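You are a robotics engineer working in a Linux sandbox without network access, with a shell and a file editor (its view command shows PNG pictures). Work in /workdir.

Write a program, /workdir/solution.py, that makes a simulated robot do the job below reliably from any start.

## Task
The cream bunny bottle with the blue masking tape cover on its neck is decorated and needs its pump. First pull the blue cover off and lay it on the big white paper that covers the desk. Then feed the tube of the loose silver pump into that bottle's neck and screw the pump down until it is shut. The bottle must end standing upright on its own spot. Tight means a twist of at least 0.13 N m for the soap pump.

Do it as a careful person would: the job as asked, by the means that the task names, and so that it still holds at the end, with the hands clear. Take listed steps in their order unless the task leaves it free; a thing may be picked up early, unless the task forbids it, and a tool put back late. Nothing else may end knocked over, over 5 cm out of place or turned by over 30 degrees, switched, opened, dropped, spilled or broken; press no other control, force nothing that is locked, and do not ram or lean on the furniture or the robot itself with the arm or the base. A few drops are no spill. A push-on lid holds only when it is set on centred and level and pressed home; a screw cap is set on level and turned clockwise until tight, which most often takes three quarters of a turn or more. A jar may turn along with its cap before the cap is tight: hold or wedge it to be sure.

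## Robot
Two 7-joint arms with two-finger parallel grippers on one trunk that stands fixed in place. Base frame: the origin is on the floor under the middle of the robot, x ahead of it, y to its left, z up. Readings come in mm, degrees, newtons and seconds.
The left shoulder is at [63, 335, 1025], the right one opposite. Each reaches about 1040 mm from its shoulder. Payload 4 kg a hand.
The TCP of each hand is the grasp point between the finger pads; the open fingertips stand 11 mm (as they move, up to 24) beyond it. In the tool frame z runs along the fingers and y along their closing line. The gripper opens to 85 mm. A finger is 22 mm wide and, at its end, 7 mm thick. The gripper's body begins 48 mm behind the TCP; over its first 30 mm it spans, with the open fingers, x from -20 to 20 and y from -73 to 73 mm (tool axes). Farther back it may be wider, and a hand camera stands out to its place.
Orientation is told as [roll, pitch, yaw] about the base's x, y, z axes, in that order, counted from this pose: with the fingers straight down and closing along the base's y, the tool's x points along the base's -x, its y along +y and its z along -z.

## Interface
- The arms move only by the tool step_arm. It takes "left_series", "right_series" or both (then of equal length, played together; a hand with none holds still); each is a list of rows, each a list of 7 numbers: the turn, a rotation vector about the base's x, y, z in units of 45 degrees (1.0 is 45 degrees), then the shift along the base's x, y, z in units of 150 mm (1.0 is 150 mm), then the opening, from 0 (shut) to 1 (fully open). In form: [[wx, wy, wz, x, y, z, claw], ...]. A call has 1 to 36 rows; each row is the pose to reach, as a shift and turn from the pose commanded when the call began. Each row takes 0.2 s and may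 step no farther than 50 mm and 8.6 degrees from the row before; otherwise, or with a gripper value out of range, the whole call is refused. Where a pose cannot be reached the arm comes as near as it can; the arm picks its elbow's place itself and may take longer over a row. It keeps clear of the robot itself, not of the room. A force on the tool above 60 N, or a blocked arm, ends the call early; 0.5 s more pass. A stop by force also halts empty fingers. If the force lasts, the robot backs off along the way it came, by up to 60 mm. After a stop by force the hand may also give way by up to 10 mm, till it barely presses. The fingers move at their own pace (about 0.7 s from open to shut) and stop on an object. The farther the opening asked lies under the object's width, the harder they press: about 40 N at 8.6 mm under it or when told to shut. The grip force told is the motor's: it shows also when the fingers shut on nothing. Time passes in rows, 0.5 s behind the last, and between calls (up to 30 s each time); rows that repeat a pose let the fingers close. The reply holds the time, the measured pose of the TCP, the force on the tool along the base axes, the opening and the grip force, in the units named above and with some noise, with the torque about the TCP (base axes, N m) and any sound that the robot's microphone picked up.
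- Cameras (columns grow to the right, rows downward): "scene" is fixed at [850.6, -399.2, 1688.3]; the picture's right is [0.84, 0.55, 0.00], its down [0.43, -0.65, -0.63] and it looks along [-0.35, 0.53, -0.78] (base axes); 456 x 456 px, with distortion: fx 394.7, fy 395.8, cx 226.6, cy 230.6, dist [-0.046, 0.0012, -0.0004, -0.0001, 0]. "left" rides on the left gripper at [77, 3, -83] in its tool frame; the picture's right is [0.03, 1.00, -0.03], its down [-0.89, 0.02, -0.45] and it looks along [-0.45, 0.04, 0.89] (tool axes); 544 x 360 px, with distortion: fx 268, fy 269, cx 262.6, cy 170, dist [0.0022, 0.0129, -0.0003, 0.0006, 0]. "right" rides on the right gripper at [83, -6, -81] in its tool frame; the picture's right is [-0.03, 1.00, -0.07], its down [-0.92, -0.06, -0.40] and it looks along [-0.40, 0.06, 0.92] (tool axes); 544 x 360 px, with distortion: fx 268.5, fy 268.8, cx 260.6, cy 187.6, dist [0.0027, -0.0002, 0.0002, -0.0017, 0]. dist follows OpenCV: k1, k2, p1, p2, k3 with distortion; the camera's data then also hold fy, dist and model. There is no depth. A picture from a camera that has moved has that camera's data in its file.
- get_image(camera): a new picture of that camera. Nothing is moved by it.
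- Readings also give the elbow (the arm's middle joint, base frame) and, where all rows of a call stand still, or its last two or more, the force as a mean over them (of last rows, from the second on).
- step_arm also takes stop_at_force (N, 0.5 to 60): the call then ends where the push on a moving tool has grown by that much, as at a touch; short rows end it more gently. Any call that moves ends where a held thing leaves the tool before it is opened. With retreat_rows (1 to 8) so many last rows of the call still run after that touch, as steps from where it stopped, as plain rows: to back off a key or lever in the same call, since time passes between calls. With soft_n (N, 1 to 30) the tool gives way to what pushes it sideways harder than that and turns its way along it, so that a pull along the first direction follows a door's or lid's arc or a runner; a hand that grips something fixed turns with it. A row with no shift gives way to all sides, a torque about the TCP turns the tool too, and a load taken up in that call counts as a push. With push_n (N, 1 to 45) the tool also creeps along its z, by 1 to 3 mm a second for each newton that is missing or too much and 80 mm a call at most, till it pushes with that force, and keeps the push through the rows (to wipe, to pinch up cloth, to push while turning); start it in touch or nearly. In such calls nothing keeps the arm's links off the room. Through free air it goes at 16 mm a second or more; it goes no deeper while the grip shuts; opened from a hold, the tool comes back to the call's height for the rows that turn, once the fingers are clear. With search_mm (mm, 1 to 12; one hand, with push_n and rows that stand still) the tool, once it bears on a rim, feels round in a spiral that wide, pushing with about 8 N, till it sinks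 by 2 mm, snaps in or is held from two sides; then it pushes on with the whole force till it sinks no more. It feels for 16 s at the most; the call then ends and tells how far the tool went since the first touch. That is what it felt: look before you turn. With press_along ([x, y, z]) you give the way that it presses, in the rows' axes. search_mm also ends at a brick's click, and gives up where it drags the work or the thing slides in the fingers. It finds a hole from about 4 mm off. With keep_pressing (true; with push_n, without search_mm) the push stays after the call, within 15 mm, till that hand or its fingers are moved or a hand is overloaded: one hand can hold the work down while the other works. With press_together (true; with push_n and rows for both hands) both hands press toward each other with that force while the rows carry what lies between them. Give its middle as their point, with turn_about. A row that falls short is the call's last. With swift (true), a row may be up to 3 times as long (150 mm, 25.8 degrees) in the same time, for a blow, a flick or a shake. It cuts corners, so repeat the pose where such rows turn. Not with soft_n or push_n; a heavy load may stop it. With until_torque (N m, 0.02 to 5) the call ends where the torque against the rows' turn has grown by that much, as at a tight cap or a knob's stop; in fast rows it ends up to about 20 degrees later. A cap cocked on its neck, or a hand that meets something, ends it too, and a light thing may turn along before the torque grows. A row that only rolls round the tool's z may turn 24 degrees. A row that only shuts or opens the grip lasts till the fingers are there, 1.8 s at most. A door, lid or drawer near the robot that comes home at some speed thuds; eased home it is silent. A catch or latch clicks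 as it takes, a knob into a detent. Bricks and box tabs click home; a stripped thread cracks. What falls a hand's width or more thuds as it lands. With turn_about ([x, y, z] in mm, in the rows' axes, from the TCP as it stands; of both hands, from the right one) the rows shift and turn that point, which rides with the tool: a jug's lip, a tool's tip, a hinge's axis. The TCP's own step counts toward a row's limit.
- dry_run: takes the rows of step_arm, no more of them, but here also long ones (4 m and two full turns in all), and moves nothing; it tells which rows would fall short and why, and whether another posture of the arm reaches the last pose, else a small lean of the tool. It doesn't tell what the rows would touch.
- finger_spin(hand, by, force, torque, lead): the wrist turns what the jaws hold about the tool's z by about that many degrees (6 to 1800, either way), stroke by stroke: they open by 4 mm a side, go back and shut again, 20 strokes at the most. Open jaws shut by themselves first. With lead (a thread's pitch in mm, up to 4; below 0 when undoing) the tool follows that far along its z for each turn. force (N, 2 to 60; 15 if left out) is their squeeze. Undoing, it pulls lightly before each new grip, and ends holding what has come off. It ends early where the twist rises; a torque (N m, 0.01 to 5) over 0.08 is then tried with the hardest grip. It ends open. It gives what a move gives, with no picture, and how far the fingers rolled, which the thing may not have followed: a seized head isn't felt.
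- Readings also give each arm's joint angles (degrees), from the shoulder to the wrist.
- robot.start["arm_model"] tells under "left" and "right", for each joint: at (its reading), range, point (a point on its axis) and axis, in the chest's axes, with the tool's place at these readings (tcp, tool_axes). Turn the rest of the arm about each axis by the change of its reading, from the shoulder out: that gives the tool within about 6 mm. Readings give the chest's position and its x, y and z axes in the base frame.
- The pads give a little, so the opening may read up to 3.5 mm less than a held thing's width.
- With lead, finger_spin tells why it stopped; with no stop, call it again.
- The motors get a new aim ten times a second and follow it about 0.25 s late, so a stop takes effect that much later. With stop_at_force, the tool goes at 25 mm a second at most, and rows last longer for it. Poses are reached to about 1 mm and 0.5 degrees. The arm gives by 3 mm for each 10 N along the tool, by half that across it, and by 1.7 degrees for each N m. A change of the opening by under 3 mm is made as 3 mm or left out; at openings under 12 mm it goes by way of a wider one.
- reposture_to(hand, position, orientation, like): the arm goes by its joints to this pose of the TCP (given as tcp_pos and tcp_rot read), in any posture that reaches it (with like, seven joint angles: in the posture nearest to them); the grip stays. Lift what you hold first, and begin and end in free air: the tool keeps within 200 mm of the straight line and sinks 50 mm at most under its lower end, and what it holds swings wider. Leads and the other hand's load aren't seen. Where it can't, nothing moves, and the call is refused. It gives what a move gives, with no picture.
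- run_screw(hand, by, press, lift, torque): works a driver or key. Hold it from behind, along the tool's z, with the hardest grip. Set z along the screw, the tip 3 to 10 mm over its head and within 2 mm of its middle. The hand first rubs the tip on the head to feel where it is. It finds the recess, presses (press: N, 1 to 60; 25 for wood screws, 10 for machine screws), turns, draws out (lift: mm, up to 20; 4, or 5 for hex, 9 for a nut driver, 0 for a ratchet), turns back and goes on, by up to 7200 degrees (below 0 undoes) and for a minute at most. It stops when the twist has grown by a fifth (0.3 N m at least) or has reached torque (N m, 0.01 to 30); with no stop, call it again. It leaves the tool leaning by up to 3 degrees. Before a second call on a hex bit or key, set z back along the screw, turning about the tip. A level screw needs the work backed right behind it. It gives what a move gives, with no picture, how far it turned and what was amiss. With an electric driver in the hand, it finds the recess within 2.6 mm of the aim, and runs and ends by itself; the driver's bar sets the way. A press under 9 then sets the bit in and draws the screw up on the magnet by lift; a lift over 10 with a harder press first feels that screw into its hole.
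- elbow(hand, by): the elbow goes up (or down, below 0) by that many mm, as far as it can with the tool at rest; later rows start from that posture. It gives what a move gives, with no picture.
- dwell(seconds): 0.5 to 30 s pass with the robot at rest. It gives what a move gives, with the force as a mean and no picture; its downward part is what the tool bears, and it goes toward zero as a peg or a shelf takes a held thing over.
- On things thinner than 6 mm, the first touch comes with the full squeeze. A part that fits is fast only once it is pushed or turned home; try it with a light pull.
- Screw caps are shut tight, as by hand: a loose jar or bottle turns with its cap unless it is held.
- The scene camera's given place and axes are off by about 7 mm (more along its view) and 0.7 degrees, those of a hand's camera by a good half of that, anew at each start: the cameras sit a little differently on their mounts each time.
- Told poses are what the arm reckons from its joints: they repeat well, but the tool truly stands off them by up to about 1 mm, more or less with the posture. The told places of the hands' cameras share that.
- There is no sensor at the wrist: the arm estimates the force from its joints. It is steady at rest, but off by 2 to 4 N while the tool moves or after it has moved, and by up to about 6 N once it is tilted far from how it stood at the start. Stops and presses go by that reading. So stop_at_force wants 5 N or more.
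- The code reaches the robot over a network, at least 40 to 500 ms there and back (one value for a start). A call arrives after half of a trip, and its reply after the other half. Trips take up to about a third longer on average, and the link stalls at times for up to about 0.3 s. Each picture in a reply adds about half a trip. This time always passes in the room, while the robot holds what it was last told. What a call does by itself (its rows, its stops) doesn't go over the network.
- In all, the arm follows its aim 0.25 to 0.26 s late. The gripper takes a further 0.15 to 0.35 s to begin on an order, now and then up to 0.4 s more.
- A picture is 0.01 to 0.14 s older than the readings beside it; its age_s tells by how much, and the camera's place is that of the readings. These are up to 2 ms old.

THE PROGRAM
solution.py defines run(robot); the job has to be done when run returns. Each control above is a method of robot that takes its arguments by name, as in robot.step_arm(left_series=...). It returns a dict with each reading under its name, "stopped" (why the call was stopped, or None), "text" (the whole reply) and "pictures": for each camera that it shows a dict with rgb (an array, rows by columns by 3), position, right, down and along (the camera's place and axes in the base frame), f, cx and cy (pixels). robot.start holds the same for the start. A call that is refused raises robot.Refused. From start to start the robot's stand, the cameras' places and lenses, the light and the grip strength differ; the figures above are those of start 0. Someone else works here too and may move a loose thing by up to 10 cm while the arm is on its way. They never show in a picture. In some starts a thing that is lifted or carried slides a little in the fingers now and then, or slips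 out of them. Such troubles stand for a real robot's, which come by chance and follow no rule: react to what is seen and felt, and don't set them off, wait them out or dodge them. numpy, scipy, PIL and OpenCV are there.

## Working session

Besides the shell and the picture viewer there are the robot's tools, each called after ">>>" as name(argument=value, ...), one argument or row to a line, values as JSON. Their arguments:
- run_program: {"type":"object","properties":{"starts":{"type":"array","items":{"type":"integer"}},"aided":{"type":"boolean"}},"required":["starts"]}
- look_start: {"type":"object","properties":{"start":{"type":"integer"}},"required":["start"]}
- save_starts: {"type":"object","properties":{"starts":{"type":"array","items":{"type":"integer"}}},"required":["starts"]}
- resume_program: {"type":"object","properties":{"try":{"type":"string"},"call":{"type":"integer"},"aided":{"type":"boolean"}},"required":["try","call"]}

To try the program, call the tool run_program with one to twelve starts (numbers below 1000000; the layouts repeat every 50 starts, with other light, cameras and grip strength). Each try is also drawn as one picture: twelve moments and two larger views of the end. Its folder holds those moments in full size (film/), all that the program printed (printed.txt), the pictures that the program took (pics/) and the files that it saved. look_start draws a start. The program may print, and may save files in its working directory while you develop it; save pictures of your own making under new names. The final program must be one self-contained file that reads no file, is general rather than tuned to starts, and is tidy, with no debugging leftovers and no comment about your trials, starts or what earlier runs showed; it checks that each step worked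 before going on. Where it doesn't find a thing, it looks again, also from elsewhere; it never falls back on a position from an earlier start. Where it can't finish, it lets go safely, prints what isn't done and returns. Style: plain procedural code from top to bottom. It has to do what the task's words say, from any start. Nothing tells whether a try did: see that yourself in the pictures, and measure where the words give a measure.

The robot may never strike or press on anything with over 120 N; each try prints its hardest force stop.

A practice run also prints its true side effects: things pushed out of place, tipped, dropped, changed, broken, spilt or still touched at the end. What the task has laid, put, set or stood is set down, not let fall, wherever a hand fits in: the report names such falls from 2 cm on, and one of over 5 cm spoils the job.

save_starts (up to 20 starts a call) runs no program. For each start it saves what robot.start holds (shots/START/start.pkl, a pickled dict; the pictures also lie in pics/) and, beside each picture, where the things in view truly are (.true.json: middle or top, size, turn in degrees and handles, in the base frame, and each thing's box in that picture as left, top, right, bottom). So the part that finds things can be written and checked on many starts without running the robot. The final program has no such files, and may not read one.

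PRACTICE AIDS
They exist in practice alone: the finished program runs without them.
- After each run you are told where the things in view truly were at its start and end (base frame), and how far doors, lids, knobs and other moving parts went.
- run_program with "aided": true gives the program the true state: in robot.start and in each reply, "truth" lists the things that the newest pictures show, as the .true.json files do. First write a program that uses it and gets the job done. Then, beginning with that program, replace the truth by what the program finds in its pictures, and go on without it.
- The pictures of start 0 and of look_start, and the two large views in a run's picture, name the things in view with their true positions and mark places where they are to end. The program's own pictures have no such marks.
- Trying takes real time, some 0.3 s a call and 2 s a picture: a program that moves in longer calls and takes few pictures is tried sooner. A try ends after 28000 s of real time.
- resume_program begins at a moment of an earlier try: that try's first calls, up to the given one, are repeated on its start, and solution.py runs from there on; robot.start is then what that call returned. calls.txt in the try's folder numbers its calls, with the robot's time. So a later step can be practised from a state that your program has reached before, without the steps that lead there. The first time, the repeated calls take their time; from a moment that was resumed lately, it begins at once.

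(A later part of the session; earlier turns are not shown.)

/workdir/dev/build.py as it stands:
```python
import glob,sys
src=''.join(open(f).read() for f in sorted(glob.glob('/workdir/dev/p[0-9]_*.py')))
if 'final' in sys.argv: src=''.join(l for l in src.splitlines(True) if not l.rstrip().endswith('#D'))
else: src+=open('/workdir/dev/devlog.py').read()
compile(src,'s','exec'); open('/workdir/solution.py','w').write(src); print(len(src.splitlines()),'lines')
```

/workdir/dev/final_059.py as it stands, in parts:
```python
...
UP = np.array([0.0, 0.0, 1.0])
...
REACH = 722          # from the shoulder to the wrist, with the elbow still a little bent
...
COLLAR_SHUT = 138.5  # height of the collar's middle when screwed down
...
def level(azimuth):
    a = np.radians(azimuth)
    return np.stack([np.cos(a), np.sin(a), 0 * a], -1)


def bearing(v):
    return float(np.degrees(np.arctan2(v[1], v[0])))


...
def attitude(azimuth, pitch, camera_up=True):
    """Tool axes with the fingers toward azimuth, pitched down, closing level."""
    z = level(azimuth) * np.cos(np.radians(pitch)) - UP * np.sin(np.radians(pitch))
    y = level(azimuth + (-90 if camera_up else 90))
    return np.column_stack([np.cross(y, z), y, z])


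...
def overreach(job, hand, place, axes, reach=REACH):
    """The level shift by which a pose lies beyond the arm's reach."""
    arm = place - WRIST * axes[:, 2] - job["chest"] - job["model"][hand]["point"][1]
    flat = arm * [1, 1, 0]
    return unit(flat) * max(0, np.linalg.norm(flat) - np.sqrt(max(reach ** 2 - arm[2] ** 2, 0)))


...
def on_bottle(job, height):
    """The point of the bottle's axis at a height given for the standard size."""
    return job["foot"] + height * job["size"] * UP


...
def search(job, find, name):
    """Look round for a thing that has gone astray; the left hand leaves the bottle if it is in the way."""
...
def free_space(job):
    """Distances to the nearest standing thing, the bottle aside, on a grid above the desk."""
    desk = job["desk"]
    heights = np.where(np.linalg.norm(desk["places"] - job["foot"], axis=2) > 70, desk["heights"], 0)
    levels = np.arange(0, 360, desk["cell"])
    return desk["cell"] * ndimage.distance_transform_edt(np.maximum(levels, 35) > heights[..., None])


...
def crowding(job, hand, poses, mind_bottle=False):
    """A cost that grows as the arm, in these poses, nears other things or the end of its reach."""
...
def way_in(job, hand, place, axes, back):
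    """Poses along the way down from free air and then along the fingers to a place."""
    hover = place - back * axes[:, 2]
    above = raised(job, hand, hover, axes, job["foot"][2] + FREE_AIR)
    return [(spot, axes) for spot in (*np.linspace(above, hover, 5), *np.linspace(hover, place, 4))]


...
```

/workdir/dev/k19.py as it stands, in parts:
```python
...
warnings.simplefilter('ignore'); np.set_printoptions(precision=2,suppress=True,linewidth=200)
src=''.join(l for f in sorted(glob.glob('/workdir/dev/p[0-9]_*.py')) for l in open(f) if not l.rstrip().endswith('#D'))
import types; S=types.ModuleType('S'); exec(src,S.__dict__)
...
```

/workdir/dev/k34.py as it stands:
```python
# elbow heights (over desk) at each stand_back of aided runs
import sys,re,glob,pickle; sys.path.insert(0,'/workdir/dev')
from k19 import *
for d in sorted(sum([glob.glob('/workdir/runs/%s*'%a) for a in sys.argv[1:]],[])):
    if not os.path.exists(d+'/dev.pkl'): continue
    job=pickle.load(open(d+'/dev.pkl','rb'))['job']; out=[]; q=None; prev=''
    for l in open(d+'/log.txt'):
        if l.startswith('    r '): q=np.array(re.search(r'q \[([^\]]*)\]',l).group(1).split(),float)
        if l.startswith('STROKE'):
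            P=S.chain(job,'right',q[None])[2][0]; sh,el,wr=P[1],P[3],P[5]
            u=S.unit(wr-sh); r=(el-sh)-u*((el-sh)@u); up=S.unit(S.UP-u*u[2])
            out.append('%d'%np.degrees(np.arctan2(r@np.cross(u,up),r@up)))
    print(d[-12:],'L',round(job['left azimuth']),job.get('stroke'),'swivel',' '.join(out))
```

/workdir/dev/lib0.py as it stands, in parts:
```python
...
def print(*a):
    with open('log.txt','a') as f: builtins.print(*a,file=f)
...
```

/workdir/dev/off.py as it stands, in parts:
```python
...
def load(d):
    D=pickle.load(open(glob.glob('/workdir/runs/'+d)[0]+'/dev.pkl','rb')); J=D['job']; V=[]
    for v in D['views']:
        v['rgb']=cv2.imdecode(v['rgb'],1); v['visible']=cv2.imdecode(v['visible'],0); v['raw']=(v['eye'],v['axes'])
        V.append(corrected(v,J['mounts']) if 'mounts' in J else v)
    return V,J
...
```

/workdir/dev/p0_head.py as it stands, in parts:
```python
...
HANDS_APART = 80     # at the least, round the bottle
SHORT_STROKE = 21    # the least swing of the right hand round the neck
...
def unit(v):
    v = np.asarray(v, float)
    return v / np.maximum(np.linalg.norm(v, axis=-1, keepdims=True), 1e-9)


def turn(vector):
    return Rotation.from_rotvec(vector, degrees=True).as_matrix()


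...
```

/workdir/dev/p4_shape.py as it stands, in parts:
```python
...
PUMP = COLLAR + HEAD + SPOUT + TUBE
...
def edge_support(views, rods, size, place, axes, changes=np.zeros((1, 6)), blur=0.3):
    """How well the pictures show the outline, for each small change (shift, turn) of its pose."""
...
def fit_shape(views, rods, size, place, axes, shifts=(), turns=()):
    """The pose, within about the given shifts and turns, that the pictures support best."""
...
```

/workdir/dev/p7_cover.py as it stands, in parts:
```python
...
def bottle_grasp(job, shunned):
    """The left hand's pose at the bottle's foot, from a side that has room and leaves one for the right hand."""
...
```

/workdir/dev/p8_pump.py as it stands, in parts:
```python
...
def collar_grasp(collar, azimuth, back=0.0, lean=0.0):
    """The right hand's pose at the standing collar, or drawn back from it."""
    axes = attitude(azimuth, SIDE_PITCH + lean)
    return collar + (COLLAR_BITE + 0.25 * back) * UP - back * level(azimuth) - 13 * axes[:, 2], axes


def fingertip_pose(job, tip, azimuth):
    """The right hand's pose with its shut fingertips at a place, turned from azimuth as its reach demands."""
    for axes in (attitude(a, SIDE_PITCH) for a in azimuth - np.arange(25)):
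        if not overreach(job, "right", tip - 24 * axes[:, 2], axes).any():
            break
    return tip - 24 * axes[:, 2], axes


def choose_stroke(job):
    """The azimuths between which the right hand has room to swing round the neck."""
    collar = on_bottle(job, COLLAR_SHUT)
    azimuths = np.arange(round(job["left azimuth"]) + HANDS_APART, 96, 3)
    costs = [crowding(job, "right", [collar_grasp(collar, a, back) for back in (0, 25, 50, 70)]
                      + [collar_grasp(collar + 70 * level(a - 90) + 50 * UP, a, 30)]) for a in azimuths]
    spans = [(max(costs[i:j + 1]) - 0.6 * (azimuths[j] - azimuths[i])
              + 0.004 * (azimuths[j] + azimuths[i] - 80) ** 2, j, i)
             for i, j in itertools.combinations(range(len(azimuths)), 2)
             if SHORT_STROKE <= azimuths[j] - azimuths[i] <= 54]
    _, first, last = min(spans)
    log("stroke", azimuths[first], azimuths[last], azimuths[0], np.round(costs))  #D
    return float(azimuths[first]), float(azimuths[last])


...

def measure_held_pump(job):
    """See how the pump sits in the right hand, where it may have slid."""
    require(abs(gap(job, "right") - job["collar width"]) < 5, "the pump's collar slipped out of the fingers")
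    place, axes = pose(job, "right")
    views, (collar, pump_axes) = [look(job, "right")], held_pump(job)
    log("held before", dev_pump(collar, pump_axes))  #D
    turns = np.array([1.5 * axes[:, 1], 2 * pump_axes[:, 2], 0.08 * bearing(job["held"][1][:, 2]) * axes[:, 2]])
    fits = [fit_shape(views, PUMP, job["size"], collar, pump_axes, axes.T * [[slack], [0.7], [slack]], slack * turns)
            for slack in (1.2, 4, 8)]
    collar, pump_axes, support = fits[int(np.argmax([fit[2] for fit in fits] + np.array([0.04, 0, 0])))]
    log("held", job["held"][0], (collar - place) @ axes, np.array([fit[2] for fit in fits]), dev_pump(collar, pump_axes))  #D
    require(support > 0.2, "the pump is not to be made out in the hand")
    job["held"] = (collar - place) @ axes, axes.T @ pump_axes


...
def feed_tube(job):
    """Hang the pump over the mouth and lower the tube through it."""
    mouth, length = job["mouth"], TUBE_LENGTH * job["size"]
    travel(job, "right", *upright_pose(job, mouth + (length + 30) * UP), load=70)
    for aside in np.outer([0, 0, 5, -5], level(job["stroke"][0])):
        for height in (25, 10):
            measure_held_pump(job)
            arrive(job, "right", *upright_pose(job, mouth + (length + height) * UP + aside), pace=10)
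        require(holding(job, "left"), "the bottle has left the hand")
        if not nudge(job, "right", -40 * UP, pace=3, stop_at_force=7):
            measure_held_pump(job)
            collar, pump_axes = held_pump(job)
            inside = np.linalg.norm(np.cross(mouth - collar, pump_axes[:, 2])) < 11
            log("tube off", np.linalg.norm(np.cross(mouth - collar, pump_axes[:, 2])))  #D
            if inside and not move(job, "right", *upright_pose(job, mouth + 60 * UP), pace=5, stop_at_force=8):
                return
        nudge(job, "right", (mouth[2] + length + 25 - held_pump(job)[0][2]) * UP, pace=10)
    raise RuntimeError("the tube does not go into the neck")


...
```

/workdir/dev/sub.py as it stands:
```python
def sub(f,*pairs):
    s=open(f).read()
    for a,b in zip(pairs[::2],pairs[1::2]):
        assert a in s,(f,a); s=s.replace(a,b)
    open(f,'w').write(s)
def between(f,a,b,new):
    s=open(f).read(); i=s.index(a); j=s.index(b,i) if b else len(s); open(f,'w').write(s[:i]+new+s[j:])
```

>>> run_program(
  starts=[143,103,99,105,164,193,113,118],
  aided=true,
)

```text
start 143: the program ran to its end; ended at 549 s after 282 calls; force stops 0; side effects: none; picture: runs/064_start143/film.png
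truly, at the start (base frame, mm): soap dispenser bottle middle [834.0, 11.0, 819.0], turned -95.0 degrees; soap pump plunger middle [658.0, -163.0, 760.0], slid to -0.0 (shut 0.0, open 12.0); funnel middle [708.0, 202.0, 803.0], turned 145.0 degrees; soap pump middle [747.0, -172.0, 760.0], turned -95.0 degrees; masking tape cover middle [834.0, 11.0, 886.0], turned -95.0 degrees; wooden gift tag middle [688.0, -558.0, 746.0], turned -35.0 degrees
truly, at the end (base frame, mm): soap dispenser bottle middle [832.0, 10.0, 819.0], turned -97.0 degrees; soap pump plunger middle [841.0, 8.0, 921.0], slid to -0.0 (shut 0.0, open 12.0); soap pump middle [832.0, 10.0, 832.0], turned 77.0 degrees; funnel middle [708.0, 202.0, 803.0], turned 145.0 degrees
truly, parts that move: soap pump plunger slides from 0 (shut) to 12 (open) mm: -0 at the start, -0 to -0 on the way, -0 at the end; butterfly box lid turns from 0 (shut) to 100 (open) degrees: -0 at the start, -0 to -0 on the way, -0 at the end
The pump is shut after 363 degrees, with 0.98 N m.
Done.

start 103: the program ran to its end; ended at 542 s after 293 calls; force stops 0; side effects: none; picture: runs/064_start103/film.png
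truly, at the start (base frame, mm): soap dispenser bottle middle [789.0, 38.0, 816.0], turned -90.0 degrees; soap pump plunger middle [629.0, -151.0, 757.0], slid to -0.0 (shut 0.0, open 12.0); soap pump middle [718.0, -152.0, 757.0], turned -90.0 degrees
truly, at the end (base frame, mm): soap dispenser bottle middle [789.0, 38.0, 816.0], turned -91.0 degrees; soap pump plunger middle [798.0, 38.0, 919.0], slid to -0.0 (shut 0.0, open 12.0); soap pump middle [789.0, 38.0, 830.0], turned 88.0 degrees
truly, parts that move: soap pump plunger slides from 0 (shut) to 12 (open) mm: -0 at the start, -0 to -0 on the way, -0 at the end; butterfly box lid turns from 0 (shut) to 100 (open) degrees: -0 at the start, -0 to -0 on the way, -0 at the end
The pump is shut after 362 degrees, with 0.71 N m.
Done.

start 99: the program ran to its end; ended at 786 s after 366 calls; force stops 0; side effects: none; picture: runs/064_start99/film.png
truly, at the start (base frame, mm): soap dispenser bottle middle [769.0, 45.0, 771.0], turned -93.0 degrees; frog money bank middle [612.0, 216.0, 752.0], turned 151.0 degrees; masking tape cover middle [769.0, 45.0, 836.0], turned -93.0 degrees; soap pump plunger middle [606.0, -127.0, 715.0], slid to -0.0 (shut 0.0, open 11.0); soap pump middle [692.0, -132.0, 715.0], turned -92.0 degrees; flat paintbrush middle [772.0, 241.0, 705.0], turned -33.0 degrees; funnel middle [768.0, -324.0, 759.0], turned 27.0 degrees
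truly, at the end (base frame, mm): soap dispenser bottle middle [766.0, 40.0, 771.0], turned -94.0 degrees; soap pump plunger middle [775.0, 39.0, 870.0], slid to -0.0 (shut 0.0, open 11.0); frog money bank middle [612.0, 216.0, 752.0], turned 151.0 degrees; soap pump middle [766.0, 40.0, 785.0], turned 82.0 degrees
truly, parts that move: soap pump plunger slides from 0 (shut) to 11 (open) mm: -0 at the start, -0 to -0 on the way, -0 at the end; butterfly box lid turns from 0 (shut) to 100 (open) degrees: -0 at the start, -0 to -0 on the way, -0 at the end
The pump is shut after 363 degrees, with 0.82 N m.
Done.

start 105: the program ran to its end; ended at 547 s after 283 calls; force stops 0; side effects: none; picture: runs/064_start105/film.png
truly, at the start (base frame, mm): soap dispenser bottle middle [759.0, 123.0, 810.0], turned -83.0 degrees; glitter jar lid middle [585.0, 123.0, 843.0], turned 94.0 degrees; kitchen roll middle [546.0, -295.0, 848.0], turned -161.0 degrees; glitter jar middle [585.0, 123.0, 792.0], turned 94.0 degrees; masking tape cover middle [759.0, 123.0, 876.0], turned -83.0 degrees; soap pump plunger middle [625.0, -80.0, 752.0], slid to -0.0 (shut 0.0, open 12.0); flat paintbrush middle [620.0, 274.0, 741.0], turned -21.0 degrees; soap pump middle [712.0, -69.0, 752.0], turned -82.0 degrees
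truly, at the end (base frame, mm): soap dispenser bottle middle [757.0, 122.0, 810.0], turned -85.0 degrees; glitter jar lid middle [585.0, 123.0, 843.0], turned 94.0 degrees; kitchen roll middle [546.0, -295.0, 848.0], turned -161.0 degrees; soap pump plunger middle [765.0, 118.0, 911.0], slid to -0.0 (shut 0.0, open 12.0); soap pump middle [757.0, 122.0, 823.0], turned 64.0 degrees; glitter jar middle [585.0, 123.0, 792.0], turned 94.0 degrees
truly, parts that move: soap pump plunger slides from 0 (shut) to 12 (open) mm: -0 at the start, -0 to -0 on the way, -0 at the end
The pump is shut after 363 degrees, with 0.67 N m.
Done.

start 164: the program ran to its end; ended at 724 s after 350 calls; force stops 0; side effects: none; picture: runs/064_start164/film.png
truly, at the start (base frame, mm): soap dispenser bottle middle [797.0, 47.0, 781.0], turned -89.0 degrees; kitchen roll middle [609.0, 65.0, 818.0], turned -89.0 degrees; funnel middle [534.0, -346.0, 766.0], turned 19.0 degrees; soap pump plunger middle [649.0, -133.0, 725.0], slid to -0.0 (shut 0.0, open 11.0); masking tape cover middle [797.0, 47.0, 845.0], turned -89.0 degrees; soap pump middle [734.0, -129.0, 725.0], turned -87.0 degrees; flat paintbrush middle [743.0, 166.0, 715.0], turned 7.0 degrees
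truly, at the end (base frame, mm): soap dispenser bottle middle [799.0, 44.0, 781.0], turned -88.0 degrees; kitchen roll middle [609.0, 65.0, 818.0], turned -89.0 degrees; soap pump plunger middle [807.0, 44.0, 879.0], slid to -0.0 (shut 0.0, open 11.0); soap pump middle [799.0, 44.0, 794.0], turned 89.0 degrees; funnel middle [534.0, -346.0, 766.0], turned 19.0 degrees
truly, parts that move: soap pump plunger slides from 0 (shut) to 11 (open) mm: -0 at the start, -0 to -0 on the way, -0 at the end
Trying again, as the pump's collar does not sink onto the neck
The pump is shut after 359 degrees, with 1.57 N m.
Done.

start 193: the program ran to its end; ended at 670 s after 315 calls; force stops 0; side effects: none; picture: runs/064_start193/film.png
truly, at the start (base frame, mm): soap dispenser bottle middle [834.0, 12.0, 819.0], turned -95.0 degrees; funnel middle [707.0, 202.0, 803.0], turned 145.0 degrees
truly, at the end (base frame, mm): soap dispenser bottle middle [832.0, 10.0, 819.0], turned -96.0 degrees; soap pump plunger middle [841.0, 10.0, 921.0], slid to -0.0 (shut 0.0, open 12.0); soap pump middle [832.0, 10.0, 832.0], turned 94.0 degrees; funnel middle [707.0, 202.0, 803.0], turned 145.0 degrees
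truly, parts that move: soap pump plunger slides from 0 (shut) to 12 (open) mm: -0 at the start, -0 to -0 on the way, -0 at the end; butterfly box lid turns from 0 (shut) to 100 (open) degrees: -0 at the start, -0 to -0 on the way, -0 at the end
The pump is shut after 364 degrees, with 0.53 N m.
Done.

start 113: the program ran to its end; ended at 544 s after 282 calls; force stops 0; side effects: none; picture: runs/064_start113/film.png
truly, at the start (base frame, mm): soap dispenser bottle middle [767.0, 54.0, 884.0], turned -94.0 degrees; masking tape cover middle [767.0, 54.0, 956.0], turned -94.0 degrees; soap pump plunger middle [581.0, -136.0, 820.0], slid to -0.0 (shut 0.0, open 13.0)
truly, at the end (base frame, mm): soap dispenser bottle middle [766.0, 52.0, 884.0], turned -96.0 degrees; soap pump plunger middle [776.0, 52.0, 994.0], slid to -0.0 (shut 0.0, open 13.0); soap pump middle [766.0, 52.0, 898.0], turned 89.0 degrees
truly, parts that move: soap pump plunger slides from 0 (shut) to 13 (open) mm: -0 at the start, -0 to -0 on the way, -0 at the end; butterfly box lid turns from 0 (shut) to 100 (open) degrees: -0 at the start, -0 to -0 on the way, -0 at the end
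The pump is shut after 364 degrees, with 0.91 N m.
Done.

start 118: the program ran to its end; ended at 731 s after 315 calls; force stops 0; side effects: none; picture: runs/064_start118/film.png
truly, at the start (base frame, mm): soap dispenser bottle middle [817.0, 77.0, 878.0], turned -93.0 degrees; kitchen roll middle [590.0, -308.0, 919.0], turned -27.0 degrees; soap pump plunger middle [634.0, -116.0, 814.0], slid to -0.0 (shut 0.0, open 13.0); soap pump middle [730.0, -122.0, 815.0], turned -93.0 degrees; masking tape cover middle [817.0, 77.0, 950.0], turned -93.0 degrees
truly, at the end (base frame, mm): soap dispenser bottle middle [815.0, 77.0, 878.0], turned -96.0 degrees; kitchen roll middle [605.0, -337.0, 919.0], turned -41.0 degrees; soap pump plunger middle [825.0, 76.0, 988.0], slid to -0.0 (shut 0.0, open 13.0); soap pump middle [815.0, 77.0, 892.0], turned 82.0 degrees
truly, parts that move: soap pump plunger slides from 0 (shut) to 13 (open) mm: -0 at the start, -0 to -0 on the way, -0 at the end; butterfly box lid turns from 0 (shut) to 100 (open) degrees: -0 at the start, -0 to -0 on the way, -0 at the end
The pump is shut after 365 degrees, with 0.70 N m.
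Done.
```

```bash
cd /workdir; python3 dev/k35.py 064; python3 dev/k34.py 064;  grep -E "^(left|stroke|cover \(|forearm)" runs/064_start118/log.txt | cut -c1-200| head -9; grep -n -E "^(left|stroke|CREPT|TROUBLE|OFFSET|reseated|mouth|depth|held \[|tube)" runs/064_start164/log.txt | cut -c1-220 | head -36
```

```text
48 60 8 shift med 0.0 max 1.0 tilt max 1.0 end [-63.  -60.5 -59. ]
[]
064_start103 L -26 (75.0, 54.0) swivel 8 11 13 13 13 15 19 23 23 21 22 22 23 25 27
064_start105 L -80 (51.0, 0.0) swivel -13 -4 -5 -6 -6 -7 -9 -4 -3
064_start113 L -26 (78.0, 54.0) swivel 9 11 13 13 14 17 22 24 24 25 25 20 21
064_start118 L -26 (75.0, 54.0) swivel 10 9 8 10 11 13 7 8 10 12 2 3 5 6 8
064_start143 L -26 (75.0, 54.0) swivel 10 12 13 14 16 19 22 24 27 29 30 32 33 35
064_start164 L -80 (72.0, 51.0) swivel 5 7 9 10 10 10 12 14 10 8 11 9 8 10
064_start193 L -26 (75.0, 54.0) swivel 8 10 12 12 13 15 18 20 23 25 28 30 32 32 34
/064_start99 L -22 (79.0, 58.0) swivel 9 11 13 12 13 14 17 19 22 26 26 27 26 27 28 30 32 33
left 58.32
cover (np.float64(-8.067579951522848), np.float64(49.0), 45)
stroke 75 54 54 [ 168.  165.  160.  170.  158.  135.  311.  901. 1427. 1956. 2724. 3493. 4022. 4549.]
forearm 45.04 [398.1, -346.0, 1275.1]
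forearm 64.92 [437.9, -330.8, 1209.0]
forearm 67.87 [437.9, -330.9, 1209.8]
forearm 65.83 [435.9, -336.0, 1214.1]
forearm 64.25 [438.1, -337.0, 1209.9]
forearm 65.59 [439.0, -342.2, 1207.0]
51:left 100.0
139:stroke 72 51 0 [ 593.  593.  593.  593.  593.  593.  515.  400.  293.  270.  255.  205.  145.   93.   52.   22.    8.    1.    0.    0.    0.    0.    0.    0.    0.   55.  589. 1124. 1659. 2193. 2724. 3251.]
151:mouth [ 1.72  0.23 -0.08] 0.64 | err [ 0.96 -0.44 -0.1 ] tilt 0
176:held [-2.49 -0.   14.68] [-3.76  1.07 13.75] [0.51 0.51 0.52] | err [ 1.12 -0.08  0.33] axis err [0.09 0.17 0.01] yaw 85.0 tilt 2 h 297.3 pl -0.0 btilt 0 byaw -88.0
180:held [-3.76  1.07 13.75] [-3.57  1.   13.87] [0.47 0.48 0.48] | err [ 1.64  0.74 -0.07] axis err [-0.08  0.28  0.  ] yaw 86.0 tilt 0 h 293.2 pl -0.0 btilt 0 byaw -88.0
185:held [-3.57  1.   13.87] [-3.29  0.81 13.77] [0.47 0.47 0.47] | err [ 1.5   0.03 -0.25] axis err [ 0.22 -0.08 -0.  ] yaw 85.0 tilt 0 h 236.8 pl -0.0 btilt 0 byaw -88.0
186:tube off 0.99
191:held [-3.29  0.81 13.77] [1.8  0.98 8.78] [0.35 0.44 0.44] | err [ 0.97 -2.53  6.54] axis err [-1.26 -5.3  -0.26] yaw 85.0 tilt 0 h 206.6 pl -0.0 btilt 0 byaw -88.0
196:depth [ 0.11  0.16 11.95]
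201:depth [ 0.18 -5.64  5.5 ] | err [ 1.14 -1.9   6.87] axis err [-1.27 -5.21  0.09] yaw 86.0 tilt 4 h 143.9 pl -0.0 btilt 1 byaw -88.0
205:held [1.8  0.98 8.78] [1.29 1.34 8.7 ] [0.3  0.3  0.29] | err [ 1.09 -2.08  6.05] axis err [-1.21 -4.92  0.09] yaw 86.0 tilt 4 h 201.3 pl -0.0 btilt 1 byaw -88.0
210:depth [ 0.61  0.18 12.07]
214:depth [ 1.07 -6.89 12.21] | err [ 0.49 -1.65  5.61] axis err [-1.31 -5.24  0.36] yaw 86.0 tilt 6 h 152.0 pl -0.0 btilt 1 byaw -88.0
218:held [1.29 1.34 8.7 ] [1.32 1.4  8.97] [0.28 0.29 0.29] | err [ 0.63 -2.05  5.17] axis err [-1.06 -4.79  0.35] yaw 86.0 tilt 6 h 195.8 pl -0.0 btilt 2 byaw -88.0
223:depth [ 0.06  0.52 12.3 ]
228:depth [ 1.9  -2.03  3.8 ] | err [ 1.3  -2.41  6.13] axis err [-1.08 -2.93 -0.07] yaw 86.0 tilt 1 h 143.0 pl -0.0 btilt 1 byaw -88.0
232:held [1.32 1.4  8.97] [0.42 0.64 9.45] [0.29 0.31 0.31] | err [ 0.08 -1.9   5.1 ] axis err [-0.39 -0.75 -0.  ] yaw 86.0 tilt 1 h 201.4 pl -0.0 btilt 1 byaw -88.0
237:depth [ 0.7   0.7  11.32]
242:depth [ 0.29 -3.09  2.61] | err [ 0.24 -2.44  4.97] axis err [ 0.01 -0.49 -0.  ] yaw 85.0 tilt 0 h 143.0 pl -0.0 btilt 0 byaw -88.0
247:held [0.42 0.64 9.45] [-1.02  0.52 10.54] [0.29 0.3  0.3 ] | err [-0.13 -1.    3.37] axis err [0.02 0.48 0.  ] yaw 85.0 tilt 0 h 150.3 pl -0.0 btilt 0 byaw -88.0
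252:depth [ 0.89 -0.85  9.62]
256:depth [5.53 1.73 9.66] | err [-0.17 -1.26  2.89] axis err [-0.15  0.23 -0.01] yaw 86.0 tilt 3 h 152.3 pl -0.0 btilt 2 byaw -87.0
261:held [-1.02  0.52 10.54] [-2.01  0.53 11.41] [0.34 0.31 0.31] | err [ 0.46 -1.17  1.41] axis err [ 0.18  0.72 -0.05] yaw 86.0 tilt 4 h 155.4 pl -0.0 btilt 2 byaw -88.0
266:depth [-0.37  0.78  9.89]
270:depth [ 0.06 -3.91  9.21] | err [ 0.02 -0.75  1.58] axis err [-0.16  0.56  0.04] yaw 87.0 tilt 5 h 153.2 pl -0.0 btilt 1 byaw -88.0
271:TROUBLE the pump's collar does not sink onto the neck
```

```bash
cd /workdir && cat > /tmp/ed.py <<'E'
import sys; sys.path.insert(0,'/workdir/dev')
from sub import sub, between
between('/workdir/dev/p8_pump.py','def choose_stroke(job):','    spans = [',
'''def neck_crowding(job, azimuth):
    """The cost of the right hand's work at the neck from this side: feeding, turning and pushing the spout."""
    collar = on_bottle(job, COLLAR_SHUT)
    return crowding(job, "right", [collar_grasp(collar + 160 * UP, azimuth)]
                    + [collar_grasp(collar, azimuth, back) for back in (0, 25, 50, 70)]
                    + [fingertip_pose(job, collar + 90 * level(azimuth - 130) + 40 * UP, azimuth)])


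def choose_stroke(job):
    """The azimuths between which the right hand has room to swing round the neck, best with reach to spare."""
    collar = on_bottle(job, COLLAR_SHUT)
    azimuths = np.arange(round(job["left azimuth"]) + HANDS_APART, 96, 3)
    costs = [neck_crowding(job, a) + np.linalg.norm(overreach(job, "right", *collar_grasp(collar, a), REACH - 45))
             for a in azimuths]
''')
between('/workdir/dev/p7_cover.py','''    choices = []
    for azimuth in range(-114''','        choices.append((cost, place, axes))',
'''    room = {last: neck_crowding(job, last) for last in range(-33, 96, 3)}
    strokes = {last: max(room[a] for a in range(last, last + SHORT_STROKE + 1, 3))
               for last in room if last + SHORT_STROKE in room}
    choices = []
    for azimuth in range(-114, -15, 2):
        place, axes = on_bottle(job, 21) - 12.5 * level(azimuth), attitude(azimuth, 27)
        cost = (crowding(job, "left", way_in(job, "left", place, axes, 45)) + 0.02 * (azimuth + 80) ** 2
                + min(strokes[last] for last in strokes if last >= azimuth + HANDS_APART)
                + sum(100 * (abs(azimuth - other) < 20) for other in shunned))
''')
E
python3 /tmp/ed.py && cat > dev/k36.py <<'E'
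# planning choices: present code against dev/final_059.py on saved jobs
import sys; sys.path.insert(0,'/workdir/dev')
from k19 import *
import time
O=types.ModuleType('O'); exec(open('/workdir/dev/final_059.py').read(),O.__dict__)
same=0; seen=set()
for d in sorted(glob.glob('/workdir/runs/0[3-6]*/dev.pkl'),reverse=True):
    n=int(d.split('start')[1].split('/')[0])
    if n in seen: continue
    job=pickle.load(open(d,'rb'))['job']
    if 'desk' not in job: continue
    seen.add(n); job['space']=S.free_space(job); r=[]
    for M in (O,S):
        t=time.time(); p,a=M.bottle_grasp(job,[]); job['left azimuth']=M.bearing(a[:,2]); st=M.choose_stroke(job)
        r.append((round(job['left azimuth']),*st,round(S.crowding(job,'left',S.way_in(job,'left',p,a,45))),round(max(S.neck_crowding(job,x) for x in np.linspace(*st,8)))))
    if np.abs(np.subtract(r[0][:3],r[1][:3])).max()<=3: same+=1
    else: print(d[14:-8],r)
print('same',same,'of',len(seen),time.time()-t)
E
python3 dev/k36.py; grep -H "^held \[" runs/0[3-6]*/log.txt | python3 -c "
import sys,re,numpy as np
n=0
for l in sys.stdin:
    m=re.search(r'\| err \[([^\]]*)\].* h (\S+)',l)
    if m:
        n+=1; e=np.array(m.group(1).split(),float)
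        if np.linalg.norm(e)>4 and '064_start164' not in l: print(l[5:17],re.findall(r'\[[^\]]*\]',l)[2],e,m.group(2))
print(n)" | tail -25
```

```text
064_start118 [(-80, 39.0, 0.0, 0, 30), (-80, 33.0, 0.0, 0, 1)]
063_start115 [(-76, 31.0, 4.0, 0, 19), (-76, 25.0, 4.0, 0, 3)]
052_start175 [(-74, 66.0, 21.0, 0, 1), (-74, 69.0, 15.0, 0, 6)]
048_start82 [(-76, 43.0, 4.0, 0, 40), (-76, 37.0, 4.0, 0, 2)]
035_start83 [(-64, 37.0, 16.0, 0, 57), (-68, 33.0, 12.0, 13, 11)]
same 39 of 44 0.07069253921508789
047_start102 [0.32 0.33 0.43] [ -1.08  -0.03 -12.53] 192.3
047_start103 [0.18 0.28 0.37] [-0.98 -3.4   7.02] 200.4
047_start103 [0.25 0.26 0.37] [ 1.31  4.64 -3.06] 200.2
047_start112 [0.3  0.31 0.35] [-1.85 -6.69  2.99] 202.9
047_start112 [0.16 0.48 0.5 ] [-2.07 -5.06  7.26] 181.0
047_start112 [0.3  0.32 0.18] [ 2.07 -2.02  4.51] 198.3
047_start112 [0.22 0.26 0.25] [ 1.58 -1.55  4.34] 194.9
047_start112 [0.3  0.31 0.31] [ 1.47 -1.39  5.07] 193.0
047_start112 [0.2  0.27 0.28] [ 1.75 -3.65 -2.29] 171.1
047_start59/ [0.49 0.47 0.47] [-0.27 -1.32  4.  ] 288.8
047_start94/ [0.46 0.53 0.52] [-0.73 -2.51  3.47] 209.8
047_start94/ [0.39 0.4  0.41] [-0.38 -1.41  5.13] 204.1
047_start94/ [0.42 0.42 0.42] [ 0.1  -0.39  4.66] 203.5
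047_start94/ [0.32 0.33 0.33] [-0.7  -2.71  4.68] 201.3
048_start114 [0.43 0.47 0.47] [ 0.25 -1.28  3.8 ] 207.6
048_start82/ [0.53 0.54 0.54] [153.54 198.93 151.24] 158.6
048_start82/ [0.54 0.55 0.55] [155.13 200.52 145.48] 158.6
048_start82/ [0.48 0.48 0.48] [153.29 201.02  88.76] 158.6
048_start82/ [0.42 0.36 0.36] [152.79 178.52  45.8 ] 158.6
048_start92/ [0.46 0.51 0.51] [ 0.78 -1.73  4.71] 200.9
052_start164 [0.37 0.43 0.43] [ 1.11 -1.4   4.1 ] 205.5
052_start164 [0.34 0.34 0.34] [1.93 1.36 3.75] 204.4
052_start75/ [0.37 0.41 0.43] [-0.19 -1.79  4.7 ] 204.2
053_start102 [0.37 0.37 0.37] [-0.17  1.49 -3.86] 197.1
472
```

```bash
cd /workdir && sed -i 's/collar + 90 \* level(azimuth - 130) + 40 \* UP/collar + 100 * level(azimuth - 135) + 40 * UP/' dev/p8_pump.py; sed -n 1,88p dev/p4_shape.py; cat > dev/k37.py <<'E'
# collect held-pump views with truth
import sys; sys.path.insert(0,'/workdir/dev')
from k19 import *
out=[]
for d in sorted(glob.glob('/workdir/runs/0[3-6]*/dev.pkl')):
    D=pickle.load(open(d,'rb')); job=D['job']
    for v in D['views']:
        T=v['truth']
        if v['where']=='measure_held_pump' and 'soap pump plunger' in T and 'soap pump' in T:
            a=-S.unit(T['soap pump plunger']['axis']); s=T['soap dispenser bottle']['size'][2]/145; c=np.array(T['soap pump']['centre'])+52.2*s*a
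            if np.linalg.norm(c-v['tool'][0])<40: out.append((d[14:-8],v,job['size'],c,a,np.r_[T['soap dispenser bottle']['centre'][:2],job['foot'][2]+145*job['size']]))
pickle.dump(out,open('/workdir/dev/cache/held.pkl','wb')); print(len(out))
ims=[]
for name,v,s,c,a,m in out:
    if name in('064_start164','052_start75','048_start92') and 50<c[2]-m[2]<70 and name not in [i[0] for i in ims]:
        ims.append((name,cv2.resize(cv2.imdecode(v['rgb'],1)[60:360,150:390,::-1],None,fx=2,fy=2,interpolation=cv2.INTER_CUBIC)))
cv2.imwrite('/workdir/dev/t.png',np.hstack([i[1] for i in ims]))
E
python3 dev/k37.py
```

```text
# ---------------------------------------------------------------- fitting shapes to edges

# Rods (from, to, radius). The pump counts from the middle of its collar, with its
# spout along x and its head up z; the bottle counts from the middle of its mouth.
COLLAR = [((0, 0, -7.5), (0, 0, 7.5), 15.4)]
HEAD = [((0, 0, 7.5), (0, 0, 14), 6.3), ((0, 0, 14), (0, 0, 30), 3.5),
        ((0, 0, 30), (0, 0, 37), 10), ((0, 0, 37), (0, 0, 42), 10.8)]
SPOUT = [((10, 0, 37), (48, 0, 37), 2.8)]
TUBE = [((0, 0, -22), (0, 0, -7.5), 4.8), ((0, 0, -121), (0, 0, -22), 2.25)]
PUMP = COLLAR + HEAD + SPOUT + TUBE
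NECK = [((0, 0, -16), (0, 0, 0), 12.5), ((0, 0, -0.1), (0, 0, 0), 9.5)]
BOTTLE = NECK + [((0, 0, -95), (0, 0, -41), 39), ((0, 0, -41), (0, 0, -33), 41.5)]


def edge_field(view):
    """Edge strength (0 to 1) times the cosine and sine of twice the edge's normal angle."""
    if "edges" not in view:
        image = tones(view, 0.7) * np.float32([1, 0.6, 0.4])
        gx, gy = cv2.Sobel(image, -1, 1, 0), cv2.Sobel(image, -1, 0, 1)
        field = np.dstack([(gx * gx - gy * gy).sum(2), (2 * gx * gy).sum(2)])
        view["edges"] = np.nan_to_num(field / ((gx * gx + gy * gy).sum(2, keepdims=True) + 0.06))
    return view["edges"]


def outline(rods, eye):
    """Points and tangents of the sides and rims of rods that an eye can see."""
    points, tangents = [], []
    for start, end, radius in rods:
        axis, length = unit(end - start), np.linalg.norm(end - start)
        side = np.cross(axis, eye - start)
        front, sine = unit(np.cross(side, axis)), min(1.0, radius / np.linalg.norm(side))
        for sign in (-1, 1):
            line = np.linspace(start, end, int(length / 1.5) + 2)[1:-1]
            points.append(line + radius * (sine * front + sign * np.sqrt(1 - sine ** 2) * unit(side)))
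            tangents.append(np.tile(axis, (len(line), 1)))
        if radius > 6:
            spokes = level(np.linspace(0, 360, int(4 * radius), endpoint=False)) @ [front, unit(side), axis]
            points += [start + radius * spokes, end + radius * spokes]
            tangents += [np.cross(axis, spokes)] * 2
    points, tangents = np.vstack(points), np.vstack(tangents)
    sight = points[:, None] + unit(eye - points)[:, None] * np.geomspace(1, 130, 30)[:, None]
    clear = np.ones(len(points), bool)
    for start, end, radius in rods:
        along = (sight - start) @ unit(end - start)
        within = ((sight - start) ** 2).sum(2) - along ** 2 < (radius - 0.15) ** 2
        clear &= ~(within & (along > 0) & (along < np.linalg.norm(end - start))).any(1)
    return points[clear], tangents[clear]


def edge_support(views, rods, size, place, axes, changes=np.zeros((1, 6)), blur=0.3):
    """How well the pictures show the outline, for each small change (shift, turn) of its pose."""
    rods = [(np.multiply(a, size), np.multiply(b, size), radius * size) for a, b, radius in rods]
    total, count = np.zeros(len(changes)), 0
    for view in views:
        points, tangents = (each @ axes.T for each in outline(rods, (view["eye"] - place) @ axes))
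        pixels = project(view, place + points)
        shown = ndimage.map_coordinates(view["visible"], pixels.T[::-1], order=0) > 0
        if shown.any():
            du, dv = unit(project(view, place + points + tangents) - pixels)[shown].T
            moved = place + changes[:, None, :3] + points[shown] @ turn(-changes[:, 3:])
            softness = max(0.6, blur * view["lens"][0, 0] / np.linalg.norm(place - view["eye"]))
            found = cv2.remap(cv2.GaussianBlur(edge_field(view), (0, 0), softness),
                              project(view, moved).astype(np.float32), None, cv2.INTER_LINEAR)
            total += found[..., 0] @ (dv * dv - du * du) - found[..., 1] @ (2 * du * dv)
        count += max(shown.sum(), 0.5 * len(shown), 1)
    return total / count


def fit_shape(views, rods, size, place, axes, shifts=(), turns=()):
    """The pose, within about the given shifts and turns, that the pictures support best."""
    freedoms = np.array([[*s, 0, 0, 0] for s in shifts] + [[0, 0, 0, *t] for t in turns], float)
    random = np.random.default_rng(0)
    state, spread = np.zeros(len(freedoms)), np.eye(len(freedoms))
    for blur in np.geomspace(2.0, 0.3, 10):
        steps = random.multivariate_normal(0 * state, spread, 500)
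        merit = edge_support(views, rods, size, place, axes, steps @ freedoms, blur)
        best = steps[np.argsort(merit - 0.003 * ((state + steps) ** 2).sum(1))[-30:]]
        step, spread = best[-10:].mean(0), 0.2 * spread + np.atleast_2d(np.cov(best.T))
        state, place, axes = state + step, place + (step @ freedoms)[:3], turn((step @ freedoms)[3:]) @ axes
    return place, axes, edge_support(views, rods, size, place, axes)[0]


def lying_axes(azimuth, side, slope=0.02):
    """Axes of the pump lying with its tube toward azimuth and its spout to the left (1) or right (-1)."""
    z = unit(slope * UP - level(azimuth))
    y = unit(np.cross(z, level(azimuth + 90 * side) - 0.2 * UP))
    return np.column_stack([np.cross(y, z), y, z])

456
```

View /workdir/dev/t.png

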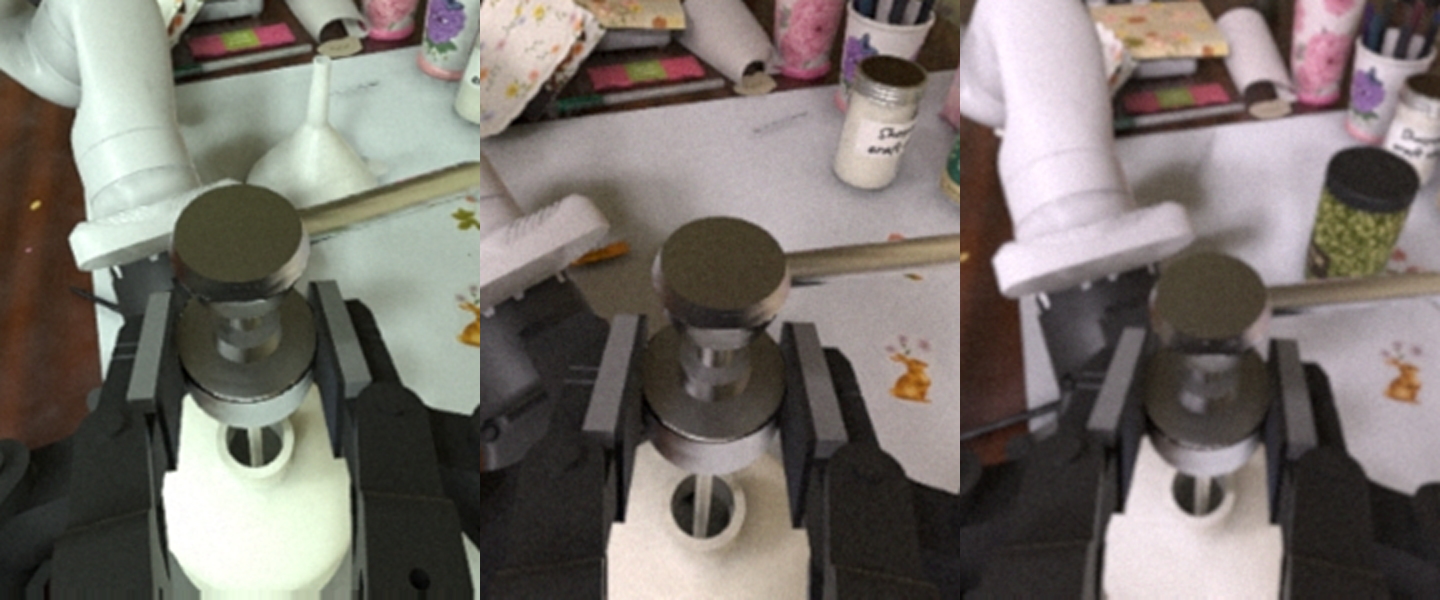

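```bash
cd /workdir && cat > dev/k38.py <<'E'
import sys; sys.path.insert(0,'/workdir/dev')
from k19 import *
from multiprocessing import Pool
D=pickle.load(open('/workdir/dev/cache/held.pkl','rb'))
def one(k):
    name,v,s,c,a,m=D[k]; v=dict(v,rgb=cv2.imdecode(v['rgb'],1),visible=cv2.imdecode(v['visible'],0))
    place,axes=v['tool']; collar,pa=place+axes@v['held'][0],axes@v['held'][1]
    turns=np.array([1.5*axes[:,1],2*pa[:,2],0.08*S.bearing(v['held'][1][:,2])*axes[:,2]])
    cut=np.clip((collar[2]-m[2]+12)/s,25,121); r=[np.linalg.norm(collar-c),np.degrees(np.linalg.norm(pa[:,2]-a))]
    for rods in (S.PUMP,S.PUMP[:-1]+[((0,0,-cut),(0,0,-22),2.25)]):
        F=[S.fit_shape([v],rods,s,collar,pa,axes.T*[[k],[0.7],[k]],k*turns) for k in (1.2,4,8)]
        for mg in (0.04,0.1):
            f=F[int(np.argmax([f[2] for f in F]+np.array([mg,0,0])))]
            r+=[np.linalg.norm(f[0]-c),np.degrees(np.linalg.norm(f[1][:,2]-a))]
    return r
K=[k for k,d in enumerate(D) if d[3][2]-d[5][2]<110]
with Pool(8) as p: R=np.array(p.map(one,K))
low=np.array([D[k][3][2]-D[k][5][2]<75 for k in K]); good=(R[:,0]<3.5)&(R[:,1]<2)
print('cols: prior | full .04 | full .1 | cut .04 | cut .1')
for nm,s in (('low good',low&good),('low slid',low&~good),('mid good',~low&good),('mid slid',~low&~good)):
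    print(nm,s.sum()); print(R[s].mean(0)); print(np.percentile(R[s],90,axis=0)); print(R[s].max(0))
E
OMP_NUM_THREADS=1 python3 dev/k38.py
```

```text
cols: prior | full .04 | full .1 | cut .04 | cut .1
low good 96
[1.61 0.81 4.75 2.24 4.32 1.84 5.03 2.08 4.49 1.85]
[ 2.41  1.34  9.11  4.55  7.45  3.77 10.01  2.66  9.05  2.66]
[ 3.33  1.99 17.01 13.49 17.01 13.49 20.77 24.33 17.08 13.63]
low slid 38
[4.16 6.42 6.05 7.99 5.33 6.92 6.13 6.48 6.03 6.08]
[ 6.61 12.78  8.44 15.54  8.08 15.23  9.27 17.54  9.23 15.68]
[ 9.82 16.06 17.54 34.29 11.17 34.29 16.2  27.12 16.2  27.12]
mid good 100
[1.65 0.67 4.87 1.18 4.37 0.9  4.84 1.42 4.47 1.31]
[ 2.35  1.2   9.82  1.72  7.77  1.61 10.38  2.1   8.82  1.99]
[ 3.48  1.7  16.04 23.4  16.04  3.58 16.09  8.   16.09  2.73]
mid slid 5
[3.67 2.17 5.71 1.44 5.72 1.38 5.76 1.18 5.54 1.04]
[3.96 4.17 7.88 2.21 7.9  2.17 7.84 1.84 7.19 1.64]
[3.97 5.53 8.58 2.62 8.58 2.62 8.52 1.88 7.4  1.88]
```

```bash
cd /workdir && sed -i "s/out.append((d\[14:-8\],v,/out.append((d[14:-8],S.corrected(v,job['mounts']),/" dev/k37.py && python3 dev/k37.py && OMP_NUM_THREADS=1 python3 dev/k38.py
```

```text
456
cols: prior | full .04 | full .1 | cut .04 | cut .1
low good 96
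[1.61 0.81 1.88 1.65 1.59 1.35 1.54 1.67 1.54 1.65]
[2.41 1.34 3.41 3.49 2.33 2.21 2.29 2.23 2.29 2.22]
[3.33 1.99 7.08 5.68 3.47 4.27 3.2  3.09 3.2  3.09]
low slid 38
[4.16 6.42 4.62 6.36 4.02 5.74 4.03 6.66 4.07 5.82]
[ 6.61 12.78  8.74 14.88  5.99 13.62  6.73 16.11  5.98 13.06]
[ 9.82 16.06 14.77 22.74 10.78 16.64 12.52 31.18 10.8  26.27]
mid good 100
[1.65 0.67 1.59 0.85 1.6  0.86 1.58 1.4  1.58 1.4 ]
[2.35 1.2  2.42 1.41 2.42 1.41 2.4  2.   2.4  2.  ]
[3.48 1.7  3.45 2.26 3.45 2.26 3.   2.39 3.   2.39]
mid slid 5
[3.67 2.17 2.81 1.06 3.02 1.24 2.71 1.45 2.71 1.45]
[3.96 4.17 3.53 1.65 3.53 1.65 3.34 2.28 3.34 2.28]
[3.97 5.53 3.68 1.72 3.68 1.72 3.49 2.92 3.49 2.92]
```

```bash
cd /workdir && python3 - <<'E'
import sys; sys.path.insert(0,'/workdir/dev')
from sub import sub, between
between('/workdir/dev/k38.py','    for rods in (S.PUMP','    return r',
'''    F=[S.fit_shape([v],S.PUMP,s,collar,pa,axes.T*[[k],[min(k,0.7)],[k]],k*turns) for k in (0.15,1.2,4,8)]
    for mg in ((-1,.04),(-1,.1),(.1,.07),(.15,.1),(.18,.1)):
        f=F[int(np.argmax([f[2] for f in F]+np.array([*mg,0,0])))]
        r+=[np.linalg.norm(f[0]-c),np.degrees(np.linalg.norm(f[1][:,2]-a))]
''')
E
OMP_NUM_THREADS=1 python3 dev/k38.py | head -9
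```

```text
cols: prior | full .04 | full .1 | cut .04 | cut .1
low good 96
[1.61 0.81 1.88 1.65 1.59 1.35 1.67 1.07 1.61 0.93 1.58 0.82]
[2.41 1.34 3.41 3.49 2.33 2.21 2.52 2.02 2.58 1.68 2.31 1.34]
[3.33 1.99 7.08 5.68 3.47 4.27 4.43 4.06 3.47 4.06 3.35 1.94]
low slid 38
[4.16 6.42 4.62 6.36 4.02 5.74 4.29 5.84 4.22 5.92 4.28 6.22]
[ 6.61 12.78  8.74 14.88  5.99 13.62  6.8  13.49  6.55 13.49  6.55 13.49]
[ 9.82 16.06 14.77 22.74 10.78 16.64 12.1  18.01 10.78 16.64 10.37 15.72]
```

```bash
cd /workdir && cat > dev/k39.py <<'E'
import sys; sys.path.insert(0,'/workdir/dev')
from k19 import *
from multiprocessing import Pool
D=pickle.load(open('/workdir/dev/cache/held.pkl','rb'))
CASES=[(0,0,0),(0,0,3),(0,0,-3),(0,0,7),(2,0,0),(-2,0,0),(0,2,0),(-4,2,0),(-3,3,0)]
def one(k):
    name,v,s,c,a,m=D[k]; v=dict(v,rgb=cv2.imdecode(v['rgb'],1),visible=cv2.imdecode(v['visible'],0))
    place,axes=v['tool']; c0,p0=place+axes@v['held'][0],axes@v['held'][1]
    if np.linalg.norm(c0-c)>3.5 or np.degrees(np.linalg.norm(p0[:,2]-a))>2: return None
    out=[]
    for dx,dz,t in CASES:
        collar,pa=c0+axes@[dx,0,dz],S.turn(t*axes[:,1])@p0
        turns=np.array([1.5*axes[:,1],2*pa[:,2],0*axes[:,2]])
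        F=[S.fit_shape([v],S.PUMP,s,collar,pa,axes.T*[[k],[0.7],[k]],k*turns) for k in (1.2,4,8)]
        F=[(collar,pa,S.edge_support([v],S.PUMP,s,collar,pa)[0])]+F; r=[]
        for mg in ((-1,.04),(-1,.1),(.15,.1),(.2,.1)):
            f=F[int(np.argmax([f[2] for f in F]+np.array([*mg,0,0])))]
            r+=[np.linalg.norm(f[0]-c),np.degrees(np.linalg.norm(f[1][:,2]-a))]
        out.append(r)
    return out
K=[k for k,d in enumerate(D) if d[3][2]-d[5][2]<75]
with Pool(8) as p: R=np.array([r for r in p.map(one,K) if r])
for i,cs in enumerate(CASES): print(cs,R[:,i].mean(0),R[:,i].max(0))
E
OMP_NUM_THREADS=1 timeout 560 python3 dev/k39.py
```

```text
(0, 0, 0) [1.82 1.63 1.62 1.4  1.64 1.04 1.61 0.81] [7.05 5.49 3.48 5.05 3.48 5.05 3.33 1.99]
(0, 0, 3) [1.9  2.06 1.84 1.97 1.84 1.96 1.7  1.91] [5.54 9.22 4.39 6.47 4.39 6.47 3.84 5.6 ]
(0, 0, -3) [1.95 1.86 1.49 1.41 1.49 1.43 1.5  1.58] [7.14 5.64 3.2  3.34 3.2  3.34 3.2  4.13]
(0, 0, 7) [2.26 2.58 2.33 3.06 2.33 3.06 2.32 3.07] [5.7  7.2  5.7  7.74 5.7  7.74 5.7  7.74]
(2, 0, 0) [2.05 1.63 1.92 1.46 1.92 1.46 1.92 1.46] [7.03 9.02 4.54 5.35 4.54 5.35 4.54 5.35]
(-2, 0, 0) [1.87 1.81 1.52 1.43 1.52 1.43 1.52 1.43] [6.39 5.55 2.76 4.82 2.76 4.82 2.76 4.82]
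(0, 2, 0) [1.87 1.73 1.71 1.52 1.71 1.52 1.78 1.44] [6.94 8.94 3.92 4.93 3.92 4.93 3.92 4.93]
(-4, 2, 0) [2.3  2.15 2.01 1.71 2.01 1.71 2.04 1.71] [6.91 8.95 4.51 3.77 4.51 3.77 5.21 3.77]
(-3, 3, 0) [2.33 1.93 2.21 1.65 2.26 1.61 2.69 1.32] [5.07 9.02 5.07 3.77 5.07 3.77 5.76 3.76]
```

```bash
cd /workdir && cat > /tmp/ed.py <<'E'
import sys; sys.path.insert(0,'/workdir/dev')
from sub import sub
sub('/workdir/dev/p8_pump.py',
'''def measure_held_pump(job):
    """See how the pump sits in the right hand, where it may have slid."""
''','''def measure_held_pump(job, trust=(0, 0.04)):
    """See how the pump sits in the right hand, where it may have slid; trust favours no change and a small one."""
''',
'''    fits = [fit_shape(views, PUMP, job["size"], collar, pump_axes, axes.T * [[slack], [0.7], [slack]], slack * turns)
            for slack in (1.2, 4, 8)]
    collar, pump_axes, support = fits[int(np.argmax([fit[2] for fit in fits] + np.array([0.04, 0, 0])))]
''','''    fits = [(collar, pump_axes, edge_support(views, PUMP, job["size"], collar, pump_axes)[0])]
    fits += [fit_shape(views, PUMP, job["size"], collar, pump_axes, axes.T * [[slack], [0.7], [slack]], slack * turns)
             for slack in (1.2, 4, 8)]
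    collar, pump_axes, support = fits[int(np.argmax([fit[2] for fit in fits] + np.r_[trust, 0, 0]))]
''',
'''stop_at_force=8)
    measure_held_pump(job)
    for height, pace''','''stop_at_force=8)
    # Half of the tube is hidden here, so only a clear change is believed.
    measure_held_pump(job, trust=(0.2, 0.1))
    for height, pace''')
E
python3 /tmp/ed.py && python3 dev/build.py final && python3 -m py_compile solution.py && grep -n -E "#D|#T|dev_|log\(|open\(|pickle|truth|FITS" solution.py; awk 'length>120' solution.py | wc -l; python3 -m pyflakes solution.py 2>&1 | head -3; cp solution.py dev/final_065.py
```

```text
1533 lines
221:    logs = np.log(cv2.GaussianBlur(view["rgb"].astype(np.float32), (0, 0), blur) + 20)
0
python3.13: No module named pyflakes
```

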